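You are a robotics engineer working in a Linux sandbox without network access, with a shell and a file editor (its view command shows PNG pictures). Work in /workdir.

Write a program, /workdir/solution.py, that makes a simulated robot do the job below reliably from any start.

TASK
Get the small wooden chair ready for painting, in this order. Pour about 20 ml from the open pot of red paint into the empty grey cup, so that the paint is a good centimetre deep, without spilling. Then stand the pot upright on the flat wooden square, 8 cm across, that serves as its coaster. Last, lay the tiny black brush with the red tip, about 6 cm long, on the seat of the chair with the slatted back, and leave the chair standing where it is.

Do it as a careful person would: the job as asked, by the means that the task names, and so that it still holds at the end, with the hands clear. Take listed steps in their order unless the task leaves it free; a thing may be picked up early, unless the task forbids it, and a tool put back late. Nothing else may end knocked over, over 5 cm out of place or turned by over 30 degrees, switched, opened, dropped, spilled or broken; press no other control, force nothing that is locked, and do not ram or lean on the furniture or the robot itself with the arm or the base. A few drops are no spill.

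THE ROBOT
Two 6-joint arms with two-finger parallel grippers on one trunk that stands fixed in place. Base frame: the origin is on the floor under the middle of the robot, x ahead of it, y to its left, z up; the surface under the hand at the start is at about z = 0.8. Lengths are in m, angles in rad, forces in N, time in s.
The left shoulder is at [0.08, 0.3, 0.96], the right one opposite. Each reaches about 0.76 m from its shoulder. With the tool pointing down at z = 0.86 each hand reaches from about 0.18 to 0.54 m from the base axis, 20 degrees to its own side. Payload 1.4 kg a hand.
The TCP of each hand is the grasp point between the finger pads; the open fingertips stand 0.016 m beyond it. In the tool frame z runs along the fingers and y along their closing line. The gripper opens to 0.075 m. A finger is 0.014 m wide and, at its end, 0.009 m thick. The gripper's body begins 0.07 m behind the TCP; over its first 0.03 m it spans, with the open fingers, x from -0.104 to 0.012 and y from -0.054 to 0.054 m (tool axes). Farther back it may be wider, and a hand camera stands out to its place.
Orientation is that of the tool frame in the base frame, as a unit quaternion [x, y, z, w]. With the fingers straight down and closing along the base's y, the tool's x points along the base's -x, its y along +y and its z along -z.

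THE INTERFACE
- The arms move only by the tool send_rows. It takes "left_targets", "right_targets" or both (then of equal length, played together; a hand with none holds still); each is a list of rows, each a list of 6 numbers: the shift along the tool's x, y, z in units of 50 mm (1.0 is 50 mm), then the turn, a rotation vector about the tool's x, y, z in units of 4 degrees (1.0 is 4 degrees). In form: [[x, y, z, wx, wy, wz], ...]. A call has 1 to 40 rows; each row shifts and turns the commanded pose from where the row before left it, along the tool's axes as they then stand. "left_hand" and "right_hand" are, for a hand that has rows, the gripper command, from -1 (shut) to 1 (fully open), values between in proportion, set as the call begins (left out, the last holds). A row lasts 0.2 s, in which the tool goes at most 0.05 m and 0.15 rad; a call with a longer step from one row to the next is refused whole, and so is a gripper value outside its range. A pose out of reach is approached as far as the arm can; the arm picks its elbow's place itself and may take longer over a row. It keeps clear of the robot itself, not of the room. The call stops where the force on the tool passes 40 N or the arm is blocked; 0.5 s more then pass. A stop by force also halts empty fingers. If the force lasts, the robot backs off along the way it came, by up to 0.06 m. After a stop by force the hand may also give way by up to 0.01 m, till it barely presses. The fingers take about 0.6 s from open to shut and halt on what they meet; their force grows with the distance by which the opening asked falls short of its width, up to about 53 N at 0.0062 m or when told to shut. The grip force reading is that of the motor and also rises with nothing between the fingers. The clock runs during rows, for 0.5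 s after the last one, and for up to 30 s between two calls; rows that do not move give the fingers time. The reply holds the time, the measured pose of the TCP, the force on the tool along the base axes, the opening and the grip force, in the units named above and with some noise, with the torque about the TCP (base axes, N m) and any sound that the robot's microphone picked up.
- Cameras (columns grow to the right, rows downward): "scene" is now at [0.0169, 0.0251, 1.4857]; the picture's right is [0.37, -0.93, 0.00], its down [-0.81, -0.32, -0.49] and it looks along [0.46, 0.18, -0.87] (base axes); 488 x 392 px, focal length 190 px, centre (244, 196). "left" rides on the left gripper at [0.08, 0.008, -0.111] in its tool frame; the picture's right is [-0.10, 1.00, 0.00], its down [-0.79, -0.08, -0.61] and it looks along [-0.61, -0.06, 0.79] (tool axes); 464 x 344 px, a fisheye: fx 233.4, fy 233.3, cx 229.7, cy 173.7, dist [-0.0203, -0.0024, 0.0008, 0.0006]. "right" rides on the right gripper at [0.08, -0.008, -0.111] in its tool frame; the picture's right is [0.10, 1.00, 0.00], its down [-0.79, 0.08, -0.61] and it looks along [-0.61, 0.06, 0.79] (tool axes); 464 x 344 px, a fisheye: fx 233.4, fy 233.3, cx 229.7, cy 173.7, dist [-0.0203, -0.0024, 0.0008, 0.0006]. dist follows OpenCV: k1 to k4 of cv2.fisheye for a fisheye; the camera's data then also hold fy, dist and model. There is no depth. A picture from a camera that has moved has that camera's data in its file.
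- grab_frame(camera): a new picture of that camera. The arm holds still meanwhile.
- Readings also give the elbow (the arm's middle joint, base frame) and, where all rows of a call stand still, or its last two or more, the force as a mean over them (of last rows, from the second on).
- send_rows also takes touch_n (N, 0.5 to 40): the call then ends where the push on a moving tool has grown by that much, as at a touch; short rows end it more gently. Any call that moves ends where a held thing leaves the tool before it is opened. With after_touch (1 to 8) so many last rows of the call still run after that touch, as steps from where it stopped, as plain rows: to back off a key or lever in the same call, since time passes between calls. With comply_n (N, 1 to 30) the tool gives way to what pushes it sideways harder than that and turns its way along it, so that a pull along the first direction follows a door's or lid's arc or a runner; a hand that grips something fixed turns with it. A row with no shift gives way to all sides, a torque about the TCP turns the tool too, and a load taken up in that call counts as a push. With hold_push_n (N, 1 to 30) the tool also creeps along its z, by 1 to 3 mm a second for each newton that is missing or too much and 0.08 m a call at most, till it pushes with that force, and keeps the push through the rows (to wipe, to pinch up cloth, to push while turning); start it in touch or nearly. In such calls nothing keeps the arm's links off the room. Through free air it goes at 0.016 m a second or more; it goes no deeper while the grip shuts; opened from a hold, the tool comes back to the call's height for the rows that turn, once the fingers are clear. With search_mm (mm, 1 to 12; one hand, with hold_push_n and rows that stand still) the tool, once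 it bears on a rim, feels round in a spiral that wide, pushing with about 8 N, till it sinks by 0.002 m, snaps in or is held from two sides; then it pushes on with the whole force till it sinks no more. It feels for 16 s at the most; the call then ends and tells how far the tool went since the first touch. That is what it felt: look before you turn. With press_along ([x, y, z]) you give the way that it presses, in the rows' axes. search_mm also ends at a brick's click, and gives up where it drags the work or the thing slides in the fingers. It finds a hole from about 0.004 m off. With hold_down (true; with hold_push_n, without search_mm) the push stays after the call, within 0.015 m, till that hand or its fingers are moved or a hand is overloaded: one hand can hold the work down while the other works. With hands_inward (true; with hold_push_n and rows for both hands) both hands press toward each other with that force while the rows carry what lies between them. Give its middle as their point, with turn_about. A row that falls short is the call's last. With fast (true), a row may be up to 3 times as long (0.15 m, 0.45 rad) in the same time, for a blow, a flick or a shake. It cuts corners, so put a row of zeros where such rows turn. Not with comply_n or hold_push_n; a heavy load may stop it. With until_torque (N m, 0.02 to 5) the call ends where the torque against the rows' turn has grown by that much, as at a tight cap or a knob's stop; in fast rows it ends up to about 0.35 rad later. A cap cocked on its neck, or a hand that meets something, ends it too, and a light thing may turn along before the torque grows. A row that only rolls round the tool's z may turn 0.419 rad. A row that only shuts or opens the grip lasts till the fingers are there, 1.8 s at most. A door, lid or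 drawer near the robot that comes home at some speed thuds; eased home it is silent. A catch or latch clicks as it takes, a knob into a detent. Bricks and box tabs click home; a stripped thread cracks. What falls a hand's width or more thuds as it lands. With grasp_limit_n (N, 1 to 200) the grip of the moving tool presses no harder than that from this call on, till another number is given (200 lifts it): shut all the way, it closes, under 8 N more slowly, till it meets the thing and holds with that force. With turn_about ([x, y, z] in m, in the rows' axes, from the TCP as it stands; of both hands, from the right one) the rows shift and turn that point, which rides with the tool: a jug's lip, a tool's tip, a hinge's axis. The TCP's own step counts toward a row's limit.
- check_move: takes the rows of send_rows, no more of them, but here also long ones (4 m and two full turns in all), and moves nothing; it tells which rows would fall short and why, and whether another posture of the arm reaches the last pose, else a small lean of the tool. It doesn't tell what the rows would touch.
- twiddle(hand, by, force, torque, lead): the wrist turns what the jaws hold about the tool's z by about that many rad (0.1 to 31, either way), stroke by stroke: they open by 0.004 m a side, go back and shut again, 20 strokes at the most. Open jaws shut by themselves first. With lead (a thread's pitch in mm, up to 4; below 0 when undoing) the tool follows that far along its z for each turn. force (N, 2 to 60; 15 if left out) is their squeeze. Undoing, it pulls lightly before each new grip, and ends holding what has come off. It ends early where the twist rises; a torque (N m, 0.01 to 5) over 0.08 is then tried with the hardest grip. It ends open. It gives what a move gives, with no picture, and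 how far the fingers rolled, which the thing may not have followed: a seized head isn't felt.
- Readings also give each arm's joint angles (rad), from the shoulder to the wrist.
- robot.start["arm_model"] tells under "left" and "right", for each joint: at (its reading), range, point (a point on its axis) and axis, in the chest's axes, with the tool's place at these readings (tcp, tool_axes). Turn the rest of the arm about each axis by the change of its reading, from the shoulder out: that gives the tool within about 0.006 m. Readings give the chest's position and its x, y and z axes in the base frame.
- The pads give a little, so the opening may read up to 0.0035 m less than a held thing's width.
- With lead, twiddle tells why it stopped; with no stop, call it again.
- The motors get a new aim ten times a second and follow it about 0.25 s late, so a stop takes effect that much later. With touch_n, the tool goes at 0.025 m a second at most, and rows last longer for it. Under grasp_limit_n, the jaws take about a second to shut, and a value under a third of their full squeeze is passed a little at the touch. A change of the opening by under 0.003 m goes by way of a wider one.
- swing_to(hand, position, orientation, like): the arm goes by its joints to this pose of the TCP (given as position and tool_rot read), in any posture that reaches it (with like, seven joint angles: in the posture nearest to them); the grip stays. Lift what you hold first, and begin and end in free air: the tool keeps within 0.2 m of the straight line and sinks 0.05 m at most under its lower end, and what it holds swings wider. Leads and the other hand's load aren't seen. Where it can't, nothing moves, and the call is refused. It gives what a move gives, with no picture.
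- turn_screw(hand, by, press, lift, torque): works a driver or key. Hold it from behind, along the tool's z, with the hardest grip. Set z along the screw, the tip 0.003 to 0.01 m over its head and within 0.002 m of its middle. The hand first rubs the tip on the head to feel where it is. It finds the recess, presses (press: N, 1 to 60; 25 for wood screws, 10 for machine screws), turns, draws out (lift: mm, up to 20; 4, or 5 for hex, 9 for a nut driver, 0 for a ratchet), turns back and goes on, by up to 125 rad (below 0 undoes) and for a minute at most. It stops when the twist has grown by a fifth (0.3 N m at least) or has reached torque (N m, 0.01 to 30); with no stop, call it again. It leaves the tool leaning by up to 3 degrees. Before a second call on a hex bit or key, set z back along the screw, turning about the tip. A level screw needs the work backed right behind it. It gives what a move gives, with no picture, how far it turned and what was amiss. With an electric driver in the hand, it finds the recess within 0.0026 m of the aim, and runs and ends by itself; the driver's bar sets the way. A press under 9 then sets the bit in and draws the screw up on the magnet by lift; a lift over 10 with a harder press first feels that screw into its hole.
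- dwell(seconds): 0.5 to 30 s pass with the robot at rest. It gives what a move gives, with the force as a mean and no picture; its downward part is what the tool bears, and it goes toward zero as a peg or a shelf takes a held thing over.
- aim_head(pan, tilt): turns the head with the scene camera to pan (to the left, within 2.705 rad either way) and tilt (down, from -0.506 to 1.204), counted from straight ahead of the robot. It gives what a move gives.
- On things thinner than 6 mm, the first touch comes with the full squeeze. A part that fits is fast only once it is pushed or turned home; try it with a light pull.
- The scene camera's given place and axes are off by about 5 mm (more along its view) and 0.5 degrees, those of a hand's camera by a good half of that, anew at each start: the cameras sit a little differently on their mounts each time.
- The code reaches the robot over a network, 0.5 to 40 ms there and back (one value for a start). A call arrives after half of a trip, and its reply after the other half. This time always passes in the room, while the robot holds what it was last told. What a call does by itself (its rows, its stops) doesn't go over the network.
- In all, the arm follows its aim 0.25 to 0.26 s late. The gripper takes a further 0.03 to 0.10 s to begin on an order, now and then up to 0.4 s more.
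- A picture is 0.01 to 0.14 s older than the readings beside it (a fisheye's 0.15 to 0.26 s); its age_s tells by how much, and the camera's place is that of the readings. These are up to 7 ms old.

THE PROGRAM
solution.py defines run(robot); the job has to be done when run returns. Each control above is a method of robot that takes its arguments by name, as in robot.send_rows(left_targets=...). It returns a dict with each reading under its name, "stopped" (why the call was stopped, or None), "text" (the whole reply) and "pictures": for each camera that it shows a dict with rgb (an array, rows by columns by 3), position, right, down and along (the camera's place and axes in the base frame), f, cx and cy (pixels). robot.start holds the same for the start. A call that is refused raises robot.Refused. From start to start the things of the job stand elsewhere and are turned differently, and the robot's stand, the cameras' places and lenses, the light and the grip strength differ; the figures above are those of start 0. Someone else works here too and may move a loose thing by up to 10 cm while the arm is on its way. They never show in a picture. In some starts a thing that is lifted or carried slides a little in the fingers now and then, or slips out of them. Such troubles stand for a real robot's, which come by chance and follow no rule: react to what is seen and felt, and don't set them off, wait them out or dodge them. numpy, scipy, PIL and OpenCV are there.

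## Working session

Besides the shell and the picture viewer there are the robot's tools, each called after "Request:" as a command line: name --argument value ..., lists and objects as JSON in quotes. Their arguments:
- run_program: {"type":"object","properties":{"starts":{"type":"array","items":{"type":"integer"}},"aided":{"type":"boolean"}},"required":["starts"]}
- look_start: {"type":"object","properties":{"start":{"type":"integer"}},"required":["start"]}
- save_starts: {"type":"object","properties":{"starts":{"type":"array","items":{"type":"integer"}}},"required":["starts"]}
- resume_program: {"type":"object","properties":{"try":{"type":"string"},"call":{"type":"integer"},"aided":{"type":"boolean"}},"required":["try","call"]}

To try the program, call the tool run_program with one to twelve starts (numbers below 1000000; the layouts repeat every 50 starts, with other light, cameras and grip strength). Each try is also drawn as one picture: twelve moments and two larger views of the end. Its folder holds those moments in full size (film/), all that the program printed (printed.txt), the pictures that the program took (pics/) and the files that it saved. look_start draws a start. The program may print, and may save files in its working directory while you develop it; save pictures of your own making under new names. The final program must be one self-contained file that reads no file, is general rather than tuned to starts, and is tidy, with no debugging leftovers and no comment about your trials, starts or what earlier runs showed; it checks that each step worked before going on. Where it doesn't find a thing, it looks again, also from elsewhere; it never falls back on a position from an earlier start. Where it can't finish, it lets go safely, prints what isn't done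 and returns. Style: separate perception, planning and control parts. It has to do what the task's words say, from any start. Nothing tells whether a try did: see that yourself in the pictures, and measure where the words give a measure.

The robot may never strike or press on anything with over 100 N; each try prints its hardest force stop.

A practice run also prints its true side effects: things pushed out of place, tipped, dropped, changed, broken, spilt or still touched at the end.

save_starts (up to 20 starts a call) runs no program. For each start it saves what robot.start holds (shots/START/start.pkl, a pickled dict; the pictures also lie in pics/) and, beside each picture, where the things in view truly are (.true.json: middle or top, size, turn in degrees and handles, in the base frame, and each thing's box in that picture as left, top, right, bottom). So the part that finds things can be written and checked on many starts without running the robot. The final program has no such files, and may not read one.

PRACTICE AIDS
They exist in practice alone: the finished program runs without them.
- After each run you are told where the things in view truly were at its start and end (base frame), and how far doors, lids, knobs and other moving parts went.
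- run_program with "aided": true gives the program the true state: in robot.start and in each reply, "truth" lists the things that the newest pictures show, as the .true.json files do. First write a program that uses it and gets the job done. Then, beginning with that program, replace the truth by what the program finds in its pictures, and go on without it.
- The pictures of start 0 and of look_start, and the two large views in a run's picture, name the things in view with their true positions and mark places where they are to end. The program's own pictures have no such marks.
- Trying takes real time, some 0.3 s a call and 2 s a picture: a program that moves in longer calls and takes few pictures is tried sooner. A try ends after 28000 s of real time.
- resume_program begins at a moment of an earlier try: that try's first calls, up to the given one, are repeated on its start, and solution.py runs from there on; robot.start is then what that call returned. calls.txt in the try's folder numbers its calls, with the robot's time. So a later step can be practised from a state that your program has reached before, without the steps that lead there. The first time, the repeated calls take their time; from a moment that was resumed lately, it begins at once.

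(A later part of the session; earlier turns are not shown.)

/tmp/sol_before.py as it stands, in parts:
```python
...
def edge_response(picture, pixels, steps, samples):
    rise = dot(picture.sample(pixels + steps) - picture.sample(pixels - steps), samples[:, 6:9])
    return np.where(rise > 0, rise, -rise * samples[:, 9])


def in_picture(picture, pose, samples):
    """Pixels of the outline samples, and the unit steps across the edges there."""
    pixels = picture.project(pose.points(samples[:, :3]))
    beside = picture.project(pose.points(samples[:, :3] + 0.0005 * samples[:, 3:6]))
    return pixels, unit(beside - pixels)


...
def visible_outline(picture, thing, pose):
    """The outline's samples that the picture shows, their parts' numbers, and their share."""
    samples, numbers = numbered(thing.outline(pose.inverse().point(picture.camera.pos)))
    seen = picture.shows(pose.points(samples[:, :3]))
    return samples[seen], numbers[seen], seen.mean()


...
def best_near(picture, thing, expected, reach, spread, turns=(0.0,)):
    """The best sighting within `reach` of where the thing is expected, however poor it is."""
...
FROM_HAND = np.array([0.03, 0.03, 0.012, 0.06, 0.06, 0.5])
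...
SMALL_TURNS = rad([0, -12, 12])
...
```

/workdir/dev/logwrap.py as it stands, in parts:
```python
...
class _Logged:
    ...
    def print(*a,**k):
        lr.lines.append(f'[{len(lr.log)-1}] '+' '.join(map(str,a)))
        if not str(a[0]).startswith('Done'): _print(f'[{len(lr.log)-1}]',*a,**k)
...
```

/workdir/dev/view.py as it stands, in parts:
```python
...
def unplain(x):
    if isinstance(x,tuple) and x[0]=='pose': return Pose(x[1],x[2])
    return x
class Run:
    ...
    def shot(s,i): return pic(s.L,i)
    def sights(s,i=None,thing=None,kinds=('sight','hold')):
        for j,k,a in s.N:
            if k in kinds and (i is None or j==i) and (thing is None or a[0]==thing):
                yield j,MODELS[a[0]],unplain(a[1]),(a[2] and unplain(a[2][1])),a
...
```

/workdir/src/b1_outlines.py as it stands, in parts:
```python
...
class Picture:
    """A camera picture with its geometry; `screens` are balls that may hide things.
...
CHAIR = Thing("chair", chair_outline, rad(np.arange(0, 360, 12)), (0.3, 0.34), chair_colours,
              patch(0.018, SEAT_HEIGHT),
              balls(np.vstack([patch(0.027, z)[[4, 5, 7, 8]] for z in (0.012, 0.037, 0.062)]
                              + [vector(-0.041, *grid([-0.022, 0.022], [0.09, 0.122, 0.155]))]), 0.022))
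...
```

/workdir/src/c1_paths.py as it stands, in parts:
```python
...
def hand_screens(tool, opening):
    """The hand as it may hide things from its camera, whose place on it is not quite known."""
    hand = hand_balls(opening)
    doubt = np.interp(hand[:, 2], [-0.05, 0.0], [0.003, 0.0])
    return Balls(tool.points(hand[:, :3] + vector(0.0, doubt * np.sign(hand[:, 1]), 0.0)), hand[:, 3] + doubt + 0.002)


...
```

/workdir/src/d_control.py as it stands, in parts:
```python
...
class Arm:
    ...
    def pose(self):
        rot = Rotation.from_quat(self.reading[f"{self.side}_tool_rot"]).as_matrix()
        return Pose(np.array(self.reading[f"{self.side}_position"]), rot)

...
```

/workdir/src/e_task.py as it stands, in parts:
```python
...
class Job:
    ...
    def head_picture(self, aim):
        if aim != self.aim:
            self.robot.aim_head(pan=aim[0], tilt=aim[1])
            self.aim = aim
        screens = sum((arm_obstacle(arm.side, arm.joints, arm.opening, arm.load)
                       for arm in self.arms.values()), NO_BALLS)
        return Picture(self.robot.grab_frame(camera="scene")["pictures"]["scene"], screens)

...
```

Request:
run_program --starts '[23,26,27,28,29,30]'

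```text
start 23: the program ran to its end; ended at 475 s after 199 calls; force stops 0; side effects: none; picture: runs/027_start23/film.png
truly, at the start (base frame, m): pot of red paint middle [0.574, -0.013, 0.823], turned 130.0 degrees; paint mixing cup middle [0.515, 0.138, 0.823], turned -149.0 degrees; seat blank middle [0.645, -0.201, 0.804], turned 129.0 degrees; stubby brush middle [0.431, 0.125, 0.802], turned -54.0 degrees; small wooden chair middle [0.497, 0.253, 0.885], turned 80.0 degrees; rinsing glass middle [0.715, 0.355, 0.846], turned 180.0 degrees; lid of the green paint middle [0.72, 0.245, 0.845], turned 180.0 degrees; pot of green paint middle [0.72, 0.245, 0.823], turned 180.0 degrees; lid of the red paint middle [0.75, 0.15, 0.806], turned -180.0 degrees; model table middle [0.76, 0.475, 0.85], turned 172.0 degrees; lid of the blue paint middle [0.8, 0.245, 0.845], turned 180.0 degrees; pot of blue paint middle [0.8, 0.245, 0.823], turned 180.0 degrees
truly, at the end (base frame, m): pot of red paint middle [0.642, -0.197, 0.832], turned -61.0 degrees; paint mixing cup middle [0.515, 0.138, 0.823], turned -149.0 degrees; seat blank middle [0.645, -0.201, 0.804], turned 128.0 degrees; stubby brush middle [0.477, 0.256, 0.873], turned 62.0 degrees; small wooden chair middle [0.496, 0.253, 0.885], turned 79.0 degrees
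truly, parts that move: teach arm hand turns from 0 (shut) to 110 (open) degrees: 0 at the start, 0 to 0 on the way, 0 at the end; teach arm fore link turns from 0 (shut) to 100 (open) degrees: 0 at the start, 0 to 0 on the way, 0 at the end
[102] Trying again: there is no way to bring the pot to the coaster.

start 26: the program ran to its end; ended at 701 s after 203 calls; force stops 0; side effects: none; picture: runs/027_start26/film.png
truly, at the start (base frame, m): pot of red paint middle [0.477, -0.057, 0.823], turned -31.0 degrees; paint mixing cup middle [0.416, 0.075, 0.823], turned 12.0 degrees; seat blank middle [0.477, -0.179, 0.804], turned -39.0 degrees; stubby brush middle [0.381, 0.29, 0.802], turned 100.0 degrees; small wooden chair middle [0.449, 0.422, 0.885], turned 154.0 degrees; lid of the green paint middle [0.62, 0.295, 0.845], turned 180.0 degrees; pot of green paint middle [0.62, 0.295, 0.823], turned 180.0 degrees; rinsing glass middle [0.615, 0.405, 0.846], turned 180.0 degrees; lid of the red paint middle [0.65, 0.2, 0.806], turned -180.0 degrees; lid of the blue paint middle [0.7, 0.295, 0.845], turned 180.0 degrees; pot of blue paint middle [0.7, 0.295, 0.823], turned 180.0 degrees; model table middle [0.66, 0.525, 0.85], turned 172.0 degrees; red art brush middle [0.775, 0.365, 0.805], turned 3.0 degrees; blue art brush middle [0.78, 0.405, 0.805], turned -3.0 degrees; stirring stick middle [0.83, 0.245, 0.802], turned -4.0 degrees
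truly, at the end (base frame, m): pot of red paint middle [0.475, -0.175, 0.832], turned 158.0 degrees; paint mixing cup middle [0.416, 0.075, 0.823], turned 12.0 degrees; seat blank middle [0.477, -0.179, 0.804], turned -39.0 degrees; stubby brush middle [0.445, 0.405, 0.873], turned 124.0 degrees; small wooden chair middle [0.447, 0.421, 0.885], turned 155.0 degrees
truly, parts that move: teach arm fore link turns from 0 (shut) to 100 (open) degrees: 0 at the start, 0 to 0 on the way, 0 at the end; teach arm hand turns from 0 (shut) to 110 (open) degrees: 0 at the start, 0 to 0 on the way, 0 at the end
[103] Trying again: the chair is not where it was expected.
[161] Trying again: the chair is nowhere to be seen.

start 27: the program ran to its end; ended at 426 s after 194 calls; force stops 0; side effects: none; picture: runs/027_start27/film.png
truly, at the start (base frame, m): pot of red paint middle [0.599, -0.165, 0.823], turned -48.0 degrees; paint mixing cup middle [0.525, -0.018, 0.823], turned 135.0 degrees; seat blank middle [0.638, -0.322, 0.804], turned -102.0 degrees; stubby brush middle [0.366, 0.003, 0.802], turned -82.0 degrees; small wooden chair middle [0.523, 0.339, 0.885], turned 151.0 degrees; rinsing glass middle [0.665, 0.305, 0.846], turned 180.0 degrees; lid of the green paint middle [0.67, 0.195, 0.845], turned 180.0 degrees; pot of green paint middle [0.67, 0.195, 0.823], turned 180.0 degrees; model table middle [0.71, 0.425, 0.85], turned 172.0 degrees; lid of the blue paint middle [0.75, 0.195, 0.845], turned 180.0 degrees; lid of the red paint middle [0.7, 0.1, 0.806], turned -180.0 degrees; pot of blue paint middle [0.75, 0.195, 0.823], turned 180.0 degrees; beeswax block middle [0.675, 0.64, 0.811], turned -85.0 degrees; red art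 brush middle [0.825, 0.265, 0.805], turned 3.0 degrees
truly, at the end (base frame, m): pot of red paint middle [0.643, -0.321, 0.832], turned 10.0 degrees; paint mixing cup middle [0.525, -0.018, 0.823], turned 135.0 degrees; seat blank middle [0.638, -0.322, 0.804], turned -102.0 degrees; stubby brush middle [0.515, 0.321, 0.873], turned -11.0 degrees; small wooden chair middle [0.523, 0.339, 0.885], turned 151.0 degrees
truly, parts that move: teach arm fore link turns from 0 (shut) to 100 (open) degrees: 0 at the start, 0 to 0 on the way, 0 at the end; teach arm hand turns from 0 (shut) to 110 (open) degrees: 0 at the start, 0 to 0 on the way, 0 at the end; teach arm upper link turns from 0 (shut) to 60 (open) degrees: -0 at the start, -0 to -0 on the way, -0 at the end; teach arm swivel turns from 0 (shut) to -45 (open) degrees: -0 at the start, -0 to -0 on the way, -0 at the end; turntable plate turns from 0 (shut) to 90 (open) degrees: 0 at the start, 0 to 0 on the way, 0 at the end

start 28: the program ran to its end; ended at 380 s after 152 calls; force stops 0; side effects: none; picture: runs/027_start28/film.png
truly, at the start (base frame, m): pot of red paint middle [0.377, -0.031, 0.823], turned -42.0 degrees; paint mixing cup middle [0.468, 0.127, 0.823], turned -5.0 degrees; seat blank middle [0.554, -0.209, 0.804], turned 169.0 degrees; stubby brush middle [0.474, 0.25, 0.802], turned 171.0 degrees; small wooden chair middle [0.51, 0.454, 0.885], turned -104.0 degrees; lid of the green paint middle [0.62, 0.295, 0.845], turned 180.0 degrees; pot of green paint middle [0.62, 0.295, 0.823], turned 180.0 degrees; rinsing glass middle [0.615, 0.405, 0.846], turned 180.0 degrees; lid of the red paint middle [0.65, 0.2, 0.806], turned -180.0 degrees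; lid of the blue paint middle [0.7, 0.295, 0.845], turned 180.0 degrees; pot of blue paint middle [0.7, 0.295, 0.823], turned 180.0 degrees; model table middle [0.66, 0.525, 0.85], turned 172.0 degrees; red art brush middle [0.775, 0.365, 0.805], turned 3.0 degrees; blue art brush middle [0.78, 0.405, 0.805], turned -3.0 degrees; stirring stick middle [0.83, 0.245, 0.802], turned -4.0 degrees
truly, at the end (base frame, m): pot of red paint middle [0.557, -0.209, 0.832], turned -84.0 degrees; paint mixing cup middle [0.468, 0.127, 0.823], turned -5.0 degrees; seat blank middle [0.554, -0.209, 0.804], turned 169.0 degrees; stubby brush middle [0.534, 0.446, 0.873], turned -97.0 degrees; small wooden chair middle [0.511, 0.454, 0.885], turned -104.0 degrees
truly, parts that move: teach arm fore link turns from 0 (shut) to 100 (open) degrees: 0 at the start, 0 to 0 on the way, 0 at the end; teach arm hand turns from 0 (shut) to 110 (open) degrees: 0 at the start, 0 to 0 on the way, 0 at the end; teach arm upper link turns from 0 (shut) to 60 (open) degrees: -0 at the start, -0 to -0 on the way, -0 at the end; turntable plate turns from 0 (shut) to 90 (open) degrees: 0 at the start, 0 to 0 on the way, 0 at the end

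start 29: the program ran to its end; ended at 443 s after 188 calls; force stops 0; side effects: none; picture: runs/027_start29/film.png
truly, at the start (base frame, m): pot of red paint middle [0.572, -0.01, 0.823], turned 68.0 degrees; paint mixing cup middle [0.444, 0.143, 0.823], turned -23.0 degrees; seat blank middle [0.54, -0.234, 0.804], turned -132.0 degrees; stubby brush middle [0.475, 0.224, 0.802], turned -91.0 degrees; small wooden chair middle [0.522, 0.368, 0.885], turned -41.0 degrees; rinsing glass middle [0.665, 0.355, 0.846], turned 180.0 degrees; lid of the green paint middle [0.67, 0.245, 0.845], turned 180.0 degrees; pot of green paint middle [0.67, 0.245, 0.823], turned 180.0 degrees; lid of the red paint middle [0.7, 0.15, 0.806], turned -180.0 degrees; model table middle [0.71, 0.475, 0.85], turned 172.0 degrees; lid of the blue paint middle [0.75, 0.245, 0.845], turned 180.0 degrees
truly, at the end (base frame, m): pot of red paint middle [0.54, -0.232, 0.832], turned 43.0 degrees; paint mixing cup middle [0.444, 0.143, 0.823], turned -23.0 degrees; seat blank middle [0.54, -0.234, 0.804], turned -132.0 degrees; stubby brush middle [0.532, 0.38, 0.873], turned 155.0 degrees; small wooden chair middle [0.523, 0.369, 0.885], turned -42.0 degrees
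truly, parts that move: teach arm fore link turns from 0 (shut) to 100 (open) degrees: 0 at the start, 0 to 0 on the way, 0 at the end; teach arm hand turns from 0 (shut) to 110 (open) degrees: 0 at the start, 0 to 0 on the way, 0 at the end; teach arm upper link turns from 0 (shut) to 60 (open) degrees: -0 at the start, -0 to -0 on the way, -0 at the end; teach arm swivel turns from 0 (shut) to -45 (open) degrees: -0 at the start, -0 to -0 on the way, -0 at the end

start 30: the program ran to its end; ended at 330 s after 122 calls; force stops 0; side effects: none; picture: runs/027_start30/film.png
truly, at the start (base frame, m): pot of red paint middle [0.504, -0.085, 0.823], turned -158.0 degrees; paint mixing cup middle [0.581, 0.004, 0.823], turned -125.0 degrees; seat blank middle [0.59, -0.268, 0.804], turned 73.0 degrees; stubby brush middle [0.369, 0.166, 0.802], turned -97.0 degrees; small wooden chair middle [0.557, 0.35, 0.885], turned -103.0 degrees; rinsing glass middle [0.665, 0.355, 0.846], turned 180.0 degrees; lid of the green paint middle [0.67, 0.245, 0.845], turned 180.0 degrees; pot of green paint middle [0.67, 0.245, 0.823], turned 180.0 degrees; lid of the red paint middle [0.7, 0.15, 0.806], turned -180.0 degrees; model table middle [0.71, 0.475, 0.85], turned 172.0 degrees; lid of the blue paint middle [0.75, 0.245, 0.845], turned 180.0 degrees; pot of blue paint middle [0.75, 0.245, 0.823], turned 180.0 degrees; red art brush middle [0.825, 0.315, 0.805], turned 3.0 degrees
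truly, at the end (base frame, m): pot of red paint middle [0.592, -0.267, 0.832], turned -171.0 degrees; paint mixing cup middle [0.581, 0.004, 0.823], turned -125.0 degrees; seat blank middle [0.59, -0.268, 0.804], turned 73.0 degrees; stubby brush middle [0.577, 0.345, 0.873], turned 105.0 degrees; small wooden chair middle [0.558, 0.351, 0.885], turned -103.0 degrees
truly, parts that move: teach arm fore link turns from 0 (shut) to 100 (open) degrees: 0 at the start, 0 to 0 on the way, 0 at the end; teach arm upper link turns from 0 (shut) to 60 (open) degrees: -0 at the start, -0 to -0 on the way, -0 at the end; teach arm hand turns from 0 (shut) to 110 (open) degrees: 0 at the start, 0 to 0 on the way, 0 at the end; teach arm swivel turns from 0 (shut) to -45 (open) degrees: -0 at the start, -0 to -0 on the way, -0 at the end
```

```bash
cd /workdir; python -m dev.sum 027; sed -n '/Done: standing/,$p' runs/027_start26/notes.txt | cut -c1-170; head -14 runs/027_start26/notes.txt | cut -c1-170
```

```text
== 027_start23 [10] pot left p44 l0 stop [0.47,0.03,0.8] | [37] touch [3.,-2.8,-0.6] | [45] pot left p5 l0 | [77] depth 52.5 14. 15.7 | [92] depth 58.6 20.3 22.6 | [102] Trying again: there is no way to bring the pot to the coaster. | [104] pot left p5 l-0 stop [0.47,0.03,0.8] | [123] touch [0.5,-0.2,1.2] | [131] pot right p44 l0 | [157] touch [4.1,1.1,-3.3] | [164] on coaster [5.1,-0.6,5.7] | [165] brush left p10 l0 | [192] touch [-0.4,-0.9,3.8] | [199] on seat [11.4,3.6,74.2] | cpu 72
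== 027_start26 [10] pot right p5 l0 | [40] depth 52.4 13.1 13.3 | [55] depth 60. 20.7 21.3 | [59] pot right p4 l-0 | [74] touch [0.3,1.1,0.] | [81] on coaster [-2.8,1.2,9.3] | [82] brush left p10 l0 | [85] sight chair NONE w23.9 | [103] sight chair NONE w3.4 | [103] Trying again: the chair is not where it was expected. | [154] touch [-0.,0.3,0.5] | [161] Trying again: the chair is nowhere to be seen. | [167] brush left p0 l0 | [196] touch [-0.2,-0.2,-0.] | [203] on seat [6.9,4.6,70.] | cpu 448
== 027_start27 [10] pot right p36 l0 stop [0.5,-0.24,0.8] | [40] touch [2.5,0.4,-4.5] | [48] pot right p5 l0 | [80] depth 52.2 12.9 13.3 | [95] depth 59.6 20. 20.2 | [99] pot right p2 l0 stop [0.44,-0.12,0.8] | [116] touch [-1.7,-0.5,-1.8] | [124] pot right p36 l0 | [148] touch [3.1,-0.6,1.8] | [155] on coaster [-1.6,3.3,10.1] | [156] brush left p10 l0 | [187] touch [-0.8,0.1,2.3] | [194] on seat [11.9,0.2,72.2] | cpu 63
== 027_start28 [10] pot left p5 l0 | [41] depth 52.7 12.8 12.1 | [56] depth 60.2 19.9 18.7 | [60] pot left p5 l0 stop [0.35,0.12,0.8] | [74] touch [-0.,0.3,0.2] | [82] pot right p30 l0 | [109] touch [3.5,-0.4,0.7] | [116] on coaster [1.7,0.4,9.6] | [117] brush left p30 l0 | [145] touch [1.4,1.4,2.5] | [152] on seat [16.6,-0.6,70.1] | cpu 73
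== 027_start29 [10] pot right p36 l0 stop [0.44,0.03,0.8] | [34] touch [3.6,2.8,8.] | [42] pot left p5 l0 | [75] depth 51.7 12.4 12.8 | [90] depth 59.3 19.7 19.7 | [94] pot left p6 l-0 stop [0.38,-0.03,0.8] | [110] touch [-0.3,0.5,-1.2] | [118] pot right p30 l0 | [145] touch [3.9,0.7,-2.2] | [152] on coaster [-1.6,1.9,8.6] | [153] brush left p20 l0 | [156] sight chair NONE w24.2 | [181] touch [-0.9,0.1,5.2] | [188] on seat [6.3,-0.8,68.1] | cpu 67
== 027_start30 [10] pot right p15 l0 | [41] depth 52.7 13.6 14.2 | [56] depth 59.4 20.2 21. | [60] pot right p15 l-0 | [76] touch [3.9,-0.,-2.1] | [83] on coaster [1.4,-2.1,7.8] | [84] brush left p20 l0 | [114] touch [-1.,0.8,2.9] | [122] on seat [10.8,0.3,68.7] | cpu 76
[81] Done: standing the pot on its coaster.
[82] scene cup[416.,71.,-31.] coaster[481.,-186.,-40.] brush[389.,286.,99.] chair[455.,410.,-113.] pot[480.,-183.,-48.]
[82] fetch brush left pitch 10 lean 0 stop None
[83] plan 0.9
[83] travel 45. 4. 76.9 70.8 95.8
[85] sight brush 0.96 vis 1.00 d[-10.3,1.7,-1.5] r[0.,0.,3.5] w23.9
[85] sight chair NONE w23.9
[85] plan 0.9
[85] travel 45. 4. 98.3 42.4 42.4
[87] sight brush 0.97 vis 1.00 d[1.2,3.8,-1.6] r[-0.,-0.,0.3] w23.9
[89] sight brush 0.95 vis 1.00 d[0.7,0.7,1.7] r[-0.3,-0.1,0.1] w23.9
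[101] plan 0.6
[101] travel 45. 4. 49.7 48.6 57.1
[103] sight chair NONE w3.4
[103] Trying again: the chair is not where it was expected.
[106] travel 45. 4. 30.4 30.4 74.
[109] scene cup[416.,71.,-31.] coaster[481.,-186.,-40.] pot[480.,-183.,-48.] chair[452.,-174.,-30.]
[109] travel 45. 4. 101.9 101.9 164.1
[112] travel 45. 4. 164.1 102.8 102.8
[115] scene cup[416.,71.,-31.] coaster[481.,-186.,-40.] pot[480.,-183.,-48.] chair[526.,494.,40.]
[119] scene cup[416.,71.,-31.] coaster[481.,-186.,-40.] pot[480.,-183.,-48.] chair[674.,540.,-1.]
[119] travel 45. 4. 103. 103. 123.4
[122] travel 45. 4. 123.6 102.8 102.8
[123] travel 45. 4. 102.9 102.9 159.1
[126] travel 45. 4. 159.8 102.8 102.8
[127] travel 45. 4. 104.7 104.7 157.4
[130] travel 45. 4. 158.1 102.8 102.8
[131] travel 45. 4. 103.6 103.6 156.1
[134] travel 45. 4. 156. 102.8 102.8
[135] travel 45. 4. 104. 104. 167.
[138] travel 45. 4. 166.8 102.8 102.8
[139] scene cup[416.,71.,-31.] coaster[481.,-186.,-40.] pot[480.,-183.,-48.]
[139] travel 45. 4. 79.9 26.8 26.8
[154] touch [-0.,0.3,0.5]
[155] eased [-0.4,-0.,1.5]
[158] sight brush 0.95 vis 1.00 d[4.,0.4,-0.6] r[-0.,0.,-0.8] w17.4
[160] travel 45. 4. 62. 46.3 79.2
[161] Trying again: the chair is nowhere to be seen.
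[163] scene cup[416.,71.,-31.] coaster[481.,-186.,-40.] pot[480.,-183.,-48.] brush[362.,177.,162.] chair[455.,410.,-118.]
[163] travel 45. 4. 80. 45. 54.6
[166] travel 45. 4. 55.1 45.2 79.2
[167] scene cup[416.,71.,-31.] coaster[481.,-186.,-40.] pot[480.,-183.,-48.] brush[362.,177.,162.] chair[455.,410.,-114.]
[167] fetch brush left pitch 0 lean 0 stop None
[168] plan 0.9
[168] travel 45. 4. 77.6 77.6 90.6
[170] sight brush 0.96 vis 1.00 d[-8.6,0.3,-1.7] r[0.,0.1,-1.7] w24.0
[170] sight cup 0.62 vis 0.54 d[14.6,2.8,0.4] r[-0.9,1.,0.] w24.0
[170] plan 0.9
[170] travel 45. 4. 90. 42.5 42.5
[172] sight brush 0.96 vis 1.00 d[1.3,1.,-0.6] r[-0.,-0.1,0.4] w24.0
[174] sight brush 0.92 vis 1.00 d[1.2,2.5,0.5] r[-0.1,-0.3,0.5] w24.0
[183] plan 0.5
[183] travel 45. 4. 51.2 51.2 77.
[185] sight chair 0.43 vis 1.00 d[-8.8,6.7,-1.8] r[-1.8,2.2,0.6] w3.3
[185] plan 0.5
[185] travel 45. 4. 83.9 36.6 36.6
[187] sight chair 0.40 vis 0.95 d[0.5,0.5,-1.4] r[1.,-1.7,0.4] w3.3
[189] sight chair 0.46 vis 0.94 d[0.9,-0.1,2.4] r[-0.9,1.4,-1.4] w3.3
[196] touch [-0.2,-0.2,-0.]
[197] eased [0.7,1.,1.3]
[200] sight brush 0.94 vis 1.00 d[4.3,-0.1,-1.2] r[-0.,-0.,-1.2] w17.5
[201] sight chair 0.43 vis 0.95 d[-2.1,-3.,-0.9] r[0.9,-1.3,1.5] w17.5
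[202] travel 45. 4. 69. 61.9 72.1
[203] on seat [6.9,4.6,70.]
[203] Done: laying the brush on the chair.
cpu 448
[1] travel 45. 4. 37.9 37.9 79.2
[3] travel 45. 4. 37.4 30.7 30.7
[6] scene pot[483.,-63.,3.] cup[422.,71.,-31.] coaster[481.,-186.,-40.] brush[389.,286.,99.] chair[455.,410.,-117.]
[6] travel 45. 4. 79.2 45. 54.6
[9] travel 45. 4. 55.9 45.5 79.2
[10] scene pot[483.,-63.,3.] cup[422.,71.,-31.] coaster[481.,-186.,-40.] brush[389.,286.,99.] chair[455.,410.,-113.]
[10] fetch pot right pitch 5 lean 0 stop None
[11] plan 0.9
[11] travel 45. 4. 101.3 84.4 84.4
[13] sight pot 0.37 vis 1.00 d[-6.2,17.5,-2.] r[0.5,-0.5,0.] w75.1
[13] sight cup 0.83 vis 1.00 d[-6.,0.4,-0.4] r[0.6,0.1,0.] w75.1
[13] plan 0.9
[13] travel 45. 4. 89. 18.2 18.2
[15] sight pot 0.39 vis 1.00 d[-2.2,-3.6,-0.2] r[0.6,-0.8,-0.] w75.1
```

```bash
cd /workdir; python -m dev.view 027_start26 -85,85,-103,103,-185,185,-189,189 110; cp pics/a.png pics/b.png; python -m dev.full 027_start26:-5,-108,-109,-8; cat dev/full.py
```

```text
from dev.view import *
tiles=[];lab=[]
for spec in sys.argv[1:]:
    name,idx=spec.split(':'); R=Run(name)
    for i in map(int,idx.split(',')):
        sh=R.shot(abs(i)); im=sh['rgb'].copy(); P=Picture(sh)
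        for j,m,e,p,a in (R.sights(i) if i>0 else []):
            s,_,_=visible_outline(P,m,p or e)
            for u in P.project((p or e).points(s[::2,:3])): cv2.circle(im,(int(round(u[0])),int(round(u[1]))),0,(0,255,0) if p else (255,255,0),-1)
        if im.shape[0]==344: im=im[::-1,::-1][70:,80:-80]
        tiles.append(cv2.resize(im,(320,288),interpolation=cv2.INTER_LINEAR)); lab.append(f'{name[-2:]} {i}')
sheet(tiles,4,'pics/a.png',labels=lab)Traceback (most recent call last):
  File "<frozen runpy>", line 203, in _run_module_as_main
  File "<frozen runpy>", line 88, in _run_code
  File "/workdir/dev/full.py", line 6, in <module>
    sh=R.shot(abs(i)); im=sh['rgb'].copy(); P=Picture(sh)
  File "/workdir/dev/view.py", line 8, in shot
    def shot(s,i): return pic(s.L,i)
                          ~~~^^^^^^^
  File "/workdir/dev/tools.py", line 37, in pic
    def pic(L,i): return list(L[i][2]['pictures'].values())[0]
                         ~~~~~~~~~~~~~~~~~~~~~~~~~~~~~~~~~~^^^
IndexError: list index out of range
```

View /workdir/pics/b.png

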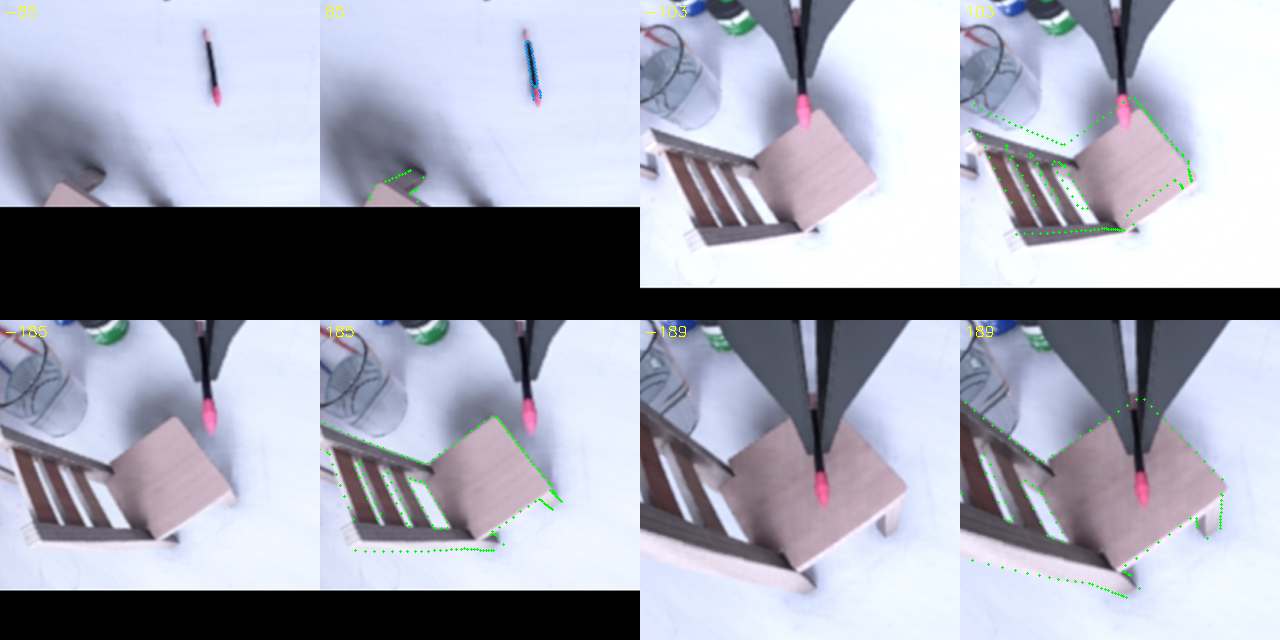

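```bash
cd /workdir; cat > dev/y.py <<'E'
from dev.view import *
R=Run('027_start26')
print([(i,k.get('camera')) for i,(n,k,r) in enumerate(R.L) if n=='grab_frame' and i<140 and (i>100 or i<12)])
for i in (103,185,187,189,201):
    for j,m,e,p,a in R.sights(i,'chair'):
        arm=a[3]; P=Picture(R.shot(j),hand_screens(unplain(arm[2]),arm[3]))
        s=best_near(P,CHAIR,e,0.04,FROM_HAND,SMALL_TURNS)
        sam,num,share=visible_outline(P,CHAIR,s.pose); px,nr=in_picture(P,s.pose,sam); r=np.tanh(edge_response(P,px,1.2*nr,sam))
        print(i,'glare',round(P.glare,2),round(s.score,2),(s.pose.pos-e.pos)*1000,[(int((num==n).sum()),round(float(r[num==n].mean()),2)) for n in np.unique(num)])
E
python -m dev.y;  python -m dev.full 027_start26:-3,-6,-9,-107,-108,-109,-111,-113 2>&1 | tail -1
```

```text
[(6, 'scene'), (8, 'left'), (103, 'left'), (105, 'scene'), (109, 'scene'), (111, 'right'), (115, 'scene'), (117, 'scene'), (119, 'scene'), (121, 'right'), (125, 'right'), (129, 'right'), (133, 'right'), (137, 'right')]
103 glare 0.36 0.3 [-2.657  0.071 -3.594] [(46, 0.29), (35, 0.3), (78, 0.32)]
185 glare 0.21 0.43 [-11.544   4.444  -1.666] [(46, 0.54), (39, 0.31), (80, 0.46)]
187 glare 0.28 0.4 [ 2.574  1.699 -1.49 ] [(33, 0.5), (33, 0.35), (62, 0.38)]
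189 glare 0.25 0.46 [-0.925 -1.172  2.482] [(26, 0.56), (33, 0.38), (71, 0.47)]
IndexError: list index out of rangeTraceback (most recent call last):
  File "<frozen runpy>", line 203, in _run_module_as_main
  File "<frozen runpy>", line 88, in _run_code
  File "/workdir/dev/y.py", line 6, in <module>
    arm=a[3]; P=Picture(R.shot(j),hand_screens(unplain(arm[2]),arm[3]))
                        ~~~~~~^^^
  File "/workdir/dev/view.py", line 8, in shot
    def shot(s,i): return pic(s.L,i)
                          ~~~^^^^^^^
  File "/workdir/dev/tools.py", line 37, in pic
    def pic(L,i): return list(L[i][2]['pictures'].values())[0]
                         ~~~~~~~~~~~~~~~~~~~~~~~~~~~~~~~~~~^^^
IndexError: list index out of range
```

```bash
cd /workdir; cat > dev/g1.py <<'E'
from dev.view import *
import multiprocessing as mp
def job(name):
    try: R=Run(name)
    except Exception: return None
    g={}
    for i,(n,k,r) in enumerate(R.L):
        if n=='grab_frame':
            g.setdefault(k['camera'],[]).append(Picture(R.shot(i)).glare)
    return name,{c:(round(np.median(v),2),round(max(v),2)) for c,v in g.items() if max(v)>0.08}
if __name__=='__main__':
    for x in mp.Pool(2).map(job,[d[5:] for d in sorted(glob.glob('runs/0[12]*'))]):
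        if x and x[1]: print(x[0],{k:tuple(map(float,v)) for k,v in x[1].items()})
E
export OMP_NUM_THREADS=1 OPENBLAS_NUM_THREADS=1; time python -m dev.g1; ls shots; df -h /workdir | tail -1
```

```text
010_start12 {'scene': (0.04, 0.17), 'right': (0.0, 0.32)}
010_start13 {'scene': (0.1, 0.14), 'right': (0.0, 0.42)}
010_start16 {'right': (0.0, 0.37)}
010_start18 {'scene': (0.13, 0.15), 'right': (0.39, 0.57), 'left': (0.0, 0.28)}
010_start19 {'scene': (0.11, 0.28), 'right': (0.04, 0.4)}
011_start10 {'scene': (0.52, 0.54)}
011_start13 {'scene': (0.12, 0.14), 'right': (0.0, 0.39)}
011_start14 {'scene': (0.09, 0.14), 'right': (0.01, 0.4), 'left': (0.1, 0.39)}
011_start17 {'right': (0.02, 0.47), 'left': (0.0, 0.08)}
015_start13 {'scene': (0.05, 0.14), 'right': (0.07, 0.26), 'left': (0.0, 0.3)}
015_start15 {'right': (0.06, 0.48), 'left': (0.35, 0.61)}
019_start0 {'scene': (0.04, 0.13), 'left': (0.0, 0.25), 'right': (0.0, 0.08)}
019_start14 {'scene': (0.07, 0.08), 'left': (0.09, 0.35), 'right': (0.23, 0.42)}
019_start2 {'left': (0.23, 0.33), 'right': (0.03, 0.52)}
020_start1 {'scene': (0.55, 0.57), 'right': (0.05, 0.37)}
020_start3 {'scene': (0.59, 0.61), 'left': (0.0, 0.35), 'right': (0.0, 0.27)}
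020_start4 {'scene': (0.67, 0.69), 'left': (0.0, 0.2), 'right': (0.0, 0.4)}
020_start5 {'scene': (0.57, 0.57), 'left': (0.0, 0.21)}
020_start6 {'scene': (0.51, 0.53), 'left': (0.22, 0.55), 'right': (0.0, 0.35)}
020_start7 {'left': (0.0, 0.14)}
021_start11 {'scene': (0.01, 0.12), 'right': (0.0, 0.16)}
021_start12 {'scene': (0.05, 0.17), 'right': (0.0, 0.39)}
021_start16 {'left': (0.0, 0.13), 'right': (0.04, 0.42)}
021_start17 {'left': (0.0, 0.13), 'right': (0.02, 0.71)}
021_start4 {'scene': (0.67, 0.69), 'left': (0.0, 0.22), 'right': (0.0, 0.38)}
021_start8 {'scene': (0.2, 0.21), 'left': (0.0, 0.31), 'right': (0.0, 0.37)}
022_start13 {'scene': (0.06, 0.13), 'left': (0.11, 0.37), 'right': (0.0, 0.4)}
022_start15 {'left': (0.15, 0.44), 'right': (0.02, 0.38)}
022_start18 {'scene': (0.13, 0.14), 'right': (0.35, 0.6)}
022_start19 {'scene': (0.11, 0.18), 'right': (0.13, 0.33)}
022_start9 {'scene': (0.45, 0.48), 'right': (0.01, 0.38)}
023_start50 {'scene': (0.25, 0.26), 'left': (0.0, 0.18), 'right': (0.0, 0.14)}
023_start51 {'left': (0.07, 0.37), 'right': (0.0, 0.21)}
023_start52 {'left': (0.0, 0.27), 'right': (0.18, 0.36)}
023_start54 {'right': (0.32, 0.47)}
023_start55 {'left': (0.28, 0.62), 'right': (0.1, 0.35)}
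023_start60 {'scene': (0.46, 0.5), 'left': (0.02, 0.1), 'right': (0.03, 0.6)}
023_start64 {'scene': (0.22, 0.24), 'left': (0.0, 0.14), 'right': (0.45, 0.61)}
023_start67 {'scene': (0.57, 0.59), 'left': (0.0, 0.29)}
024_start101 {'scene': (0.22, 0.29), 'left': (0.01, 0.24), 'right': (0.32, 0.51)}
024_start104 {'scene': (0.37, 0.39)}
024_start114 {'scene': (0.45, 0.48), 'right': (0.02, 0.41)}
024_start51 {'left': (0.25, 0.43), 'right': (0.0, 0.13)}
024_start63 {'right': (0.0, 0.43)}
025_start56 {'scene': (0.4, 0.41), 'left': (0.0, 0.26), 'right': (0.07, 0.17)}
025_start58 {'scene': (0.01, 0.09), 'left': (0.0, 0.1), 'right': (0.0, 0.45)}
025_start61 {'scene': (0.08, 0.18), 'left': (0.01, 0.18), 'right': (0.03, 0.41)}
025_start66 {'left': (0.13, 0.36), 'right': (0.31, 0.56)}
026_start20 {'scene': (0.11, 0.14), 'left': (0.0, 0.25), 'right': (0.03, 0.28)}
026_start21 {'scene': (0.47, 0.55), 'left': (0.0, 0.15)}
026_start22 {'scene': (0.29, 0.34), 'left': (0.0, 0.13)}
026_start23 {'scene': (0.15, 0.15), 'left': (0.0, 0.21), 'right': (0.16, 0.54)}
026_start24 {'right': (0.0, 0.45)}
026_start25 {'scene': (0.01, 0.09), 'left': (0.01, 0.29), 'right': (0.0, 0.32)}
027_start23 {'scene': (0.14, 0.14), 'left': (0.0, 0.31), 'right': (0.1, 0.49)}
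027_start26 {'scene': (0.24, 0.28), 'left': (0.1, 0.26), 'right': (0.29, 0.55)}
027_start27 {'right': (0.0, 0.48)}
027_start28 {'scene': (0.45, 0.46), 'left': (0.0, 0.22), 'right': (0.54, 0.62)}
027_start29 {'scene': (0.06, 0.13), 'left': (0.01, 0.11), 'right': (0.26, 0.58)}
027_start30 {'left': (0.0, 0.14), 'right': (0.08, 0.49)}
0
1
10
100
101
102
103
104
105
106
107
108
109
11
110
111
112
113
114
115
116
117
118
119
12
13
14
15
150
151
152
153
154
155
156
157
158
159
16
160
161
162
163
164
165
166
167
168
169
17
18
19
2
3
4
5
50
51
52
53
54
55
56
57
58
59
6
60
61
62
63
64
65
66
67
68
69
7
8
9
/dev/vda        252G  4.0G   78G   5% /
real	0m20.024s
user	0m20.278s
sys	0m2.985s
```

```bash
cd /workdir; ls -lt dev | head -50 | awk '{print $5,$7,$8,$9}' | tr '\n' ';'; echo; cat dev/tools.py | head -50; cat dev/q1.py | head -40; grep -l "candidates" dev/*.py
```

```text
   ;558 21 18:39 g1.py;655 21 18:38 y.py;899 21 18:03 s3.py;1921 21 18:03 x.py;703 21 18:00 s2.py;770 21 17:59 s1.py;1202 21 17:32 k5.py;521 21 17:09 sum.py;1364 21 17:09 fakemove.py;81403677 21 17:03 heads.pkl;2078 21 17:03 x2.py;76681517 21 16:40 data.pkl;35983877 21 16:37 brushcases.pkl;1157 21 16:36 r4.py;831 21 16:35 r3.py;760 21 16:34 r2.py;1094 21 16:34 r1.py;1299 21 16:33 view.py;997 21 16:33 v1.py;2415 21 16:33 tools.py;2390 21 16:33 t1.py;2039 21 16:33 q1.py;571 21 16:33 pv.py;701 21 16:33 plot.py;1526 21 16:33 p3.py;1162 21 16:33 p2.py;1545 21 16:33 p1.py;509 21 16:33 m5.py;2699 21 16:33 m4.py;533 21 16:33 m3.py;2517 21 16:33 m2.py;832 21 16:33 m1.py;2541 21 16:33 logwrap.py;1148 21 16:33 lib.py;1034 21 16:33 lead.py;464 21 16:33 k4.py;2254 21 16:33 k3.py;1363 21 16:33 k2.py;462 21 16:33 k1.py;544 21 16:33 j1.py;1476 21 16:33 heads.py;1846 21 16:33 h2.py;3036 21 16:33 h1.py;663 21 16:33 full.py;1942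 21 16:33 f1.py;352 21 16:33 ed.py;2008 21 16:33 e3.py;2385 21 16:33 e2.py;1239 21 16:33 e1.py;
import pickle, json, numpy as np, cv2, glob
from PIL import Image
def load(s): return pickle.load(open(f'shots/{s}/start.pkl','rb'))
def truth(s):
    d={}
    for f in sorted(glob.glob(f'shots/{s}/pics/*.true.json')):
        for t in json.load(open(f))['things']: d[t['name']]=t
    return d
def sheet(ims,cols,path,scale=1,labels=None):
    h=max(i.shape[0] for i in ims); w=max(i.shape[1] for i in ims)
    rows=(len(ims)+cols-1)//cols
    o=np.zeros((rows*h,cols*w,3),np.uint8)
    for k,i in enumerate(ims):
        i=i.copy()
        if labels is not None: cv2.putText(i,str(labels[k]),(4,16),0,0.5,(255,255,0),1)
        o[k//cols*h:k//cols*h+i.shape[0],k%cols*w:k%cols*w+i.shape[1]]=i
    if scale!=1: o=cv2.resize(o,None,fx=scale,fy=scale,interpolation=cv2.INTER_CUBIC if scale>1 else cv2.INTER_AREA)
    Image.fromarray(o).save(path)
from scipy.spatial.transform import Rotation as Rot
from scipy.optimize import least_squares
def camR(p): 
    R=np.array([p['right'],p['down'],p['along']],float).T
    u,_,v=np.linalg.svd(R); return u@v
def proj(p,X,R=None,t=None):
    R=camR(p) if R is None else R; t=np.array(p['position']) if t is None else t
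    c=(np.atleast_2d(X)-t)@R
    if 'dist' in p:
        r=np.hypot(c[:,0],c[:,1])+1e-12; th=np.arctan2(r,c[:,2]); k=p['dist']
        td=th*(1+k[0]*th**2+k[1]*th**4+k[2]*th**6+k[3]*th**8)
        return np.c_[p['f']*td*c[:,0]/r+p['cx'],p['fy']*td*c[:,1]/r+p['cy']]
    return np.c_[p['f']*c[:,0]/c[:,2]+p['cx'],p['f']*c[:,1]/c[:,2]+p['cy']]
def logpics(run):
    L=pickle.load(open(f'runs/{run}/log.pkl','rb')); return L
def crop(im,cx,cy,r,out=450):
    M=np.array([[out/(2*r),0,out/2-cx*out/(2*r)],[0,out/(2*r),out/2-cy*out/(2*r)]])
    return cv2.warpAffine(im,M,(out,out),flags=cv2.INTER_CUBIC)
def pic(L,i): return list(L[i][2]['pictures'].values())[0]
def events(L,names=('paint mixing cup',)):
    prev={}
    for i,(n,k,r) in enumerate(L):
        ex=[l for l in r['text'].split('\n') if not any(l.startswith(x) for x in ['time_s','left_','right_','chest','head pan','taken','left joints','right joints'])]
        if ex: print(i,n,ex)
        for x in r.get('truth',[]):
            if x['name'] in names and x['centre']!=prev.get(x['name']): print(i,x['name'],x['centre']); prev[x['name']]=x['centre']
def frames(L,cam,lo=0,hi=9999):
    return [(i,r['pictures'][cam]) for i,(n,k,r) in enumerate(L) if cam in r.get('pictures',{}) and lo<=i<=hi]
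from dev.lib import *
from dev.heads import *
from multiprocessing import Pool
H=build()
def scene_of(s):
    T=dict(truth(s)); h=None
    for k in H:
        if k==f'D{s}' or k.endswith(f'start{s}'): h=H[k]; T.update(h[2])
    sc=Scene()
    for t in THINGS:
        p=tpose(T,t.name)
        if p is not None: sc.poses[t]=p
    class G:
        def distance(self,p): return np.ones(p.shape[:-1])
        def bare_places(self,r): return table_points(.03,(.33,.6),(-.35,.45))
    if h: sc.map_ground(picture(h))
    else: sc.ground=G()
    return sc
def desc(g):
    t=g.hold.inverse(); return f"{g.side[0]}{np.degrees(np.pi-t.tilt):.0f}"+(f"/l{np.degrees(np.arcsin(t.rot[2,1])):.0f}" if g.thing is BRUSH else '')
def chain(P,thing,use,held=None):
    out=''
    for _ in range(3):
        g,stop=P.fetching(thing,use,held)
        if g is None: return out+' IMPOSSIBLE',None
        if not held: out+=f' pick {desc(g)} {P.picking(g)[0]:.2f}'; P.scene.poses.pop(thing)
        if stop is None: return out+f' use {use(g)[0]:.2f} sl{1000*joint_slack(inverse(g.side,g.tool(use(g)[1]))):.0f}',g
        out+=f' stop({stop.pos[0]:.2f},{stop.pos[1]:.2f})'; P.scene.poses[thing]=stop; held=None
    return out+' LOOP',None
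def one(s):
    sc=scene_of(s); P=Planner(sc); t0=time.time(); line=f'{s}:'; g=None
    if POT in sc.poses and CUP in sc.poses:
        o,g=chain(P,POT,P.pouring); line+=o
        if g: p=P.pouring(g)[1]; line+=' az,rest %.0f %.0f'%tuple(np.degrees([wrap(p.yaw-azimuth_of(p.pos-shoulder_axis(g.side))),p.tilt]))+' r%.3f'%norm((sc.poses[CUP].pos-shoulder_axis(g.side))[:2])
    if g and COASTER in sc.poses:
        o,g=chain(P,POT,P.standing_on_coaster,g); line+=' |'+o; sc.poses[POT]=sc.poses[COASTER].shifted(.009*UP)
    if BRUSH in sc.poses and CHAIR in sc.poses:
        o,g=chain(P,BRUSH,P.laying_on_seat); line+=' ||'+o
    return line+f' {time.time()-t0:.0f}s'
if __name__=='__main__':
dev/f1.py
dev/h1.py
dev/h2.py
dev/p1.py
dev/p2.py
dev/x2.py
```

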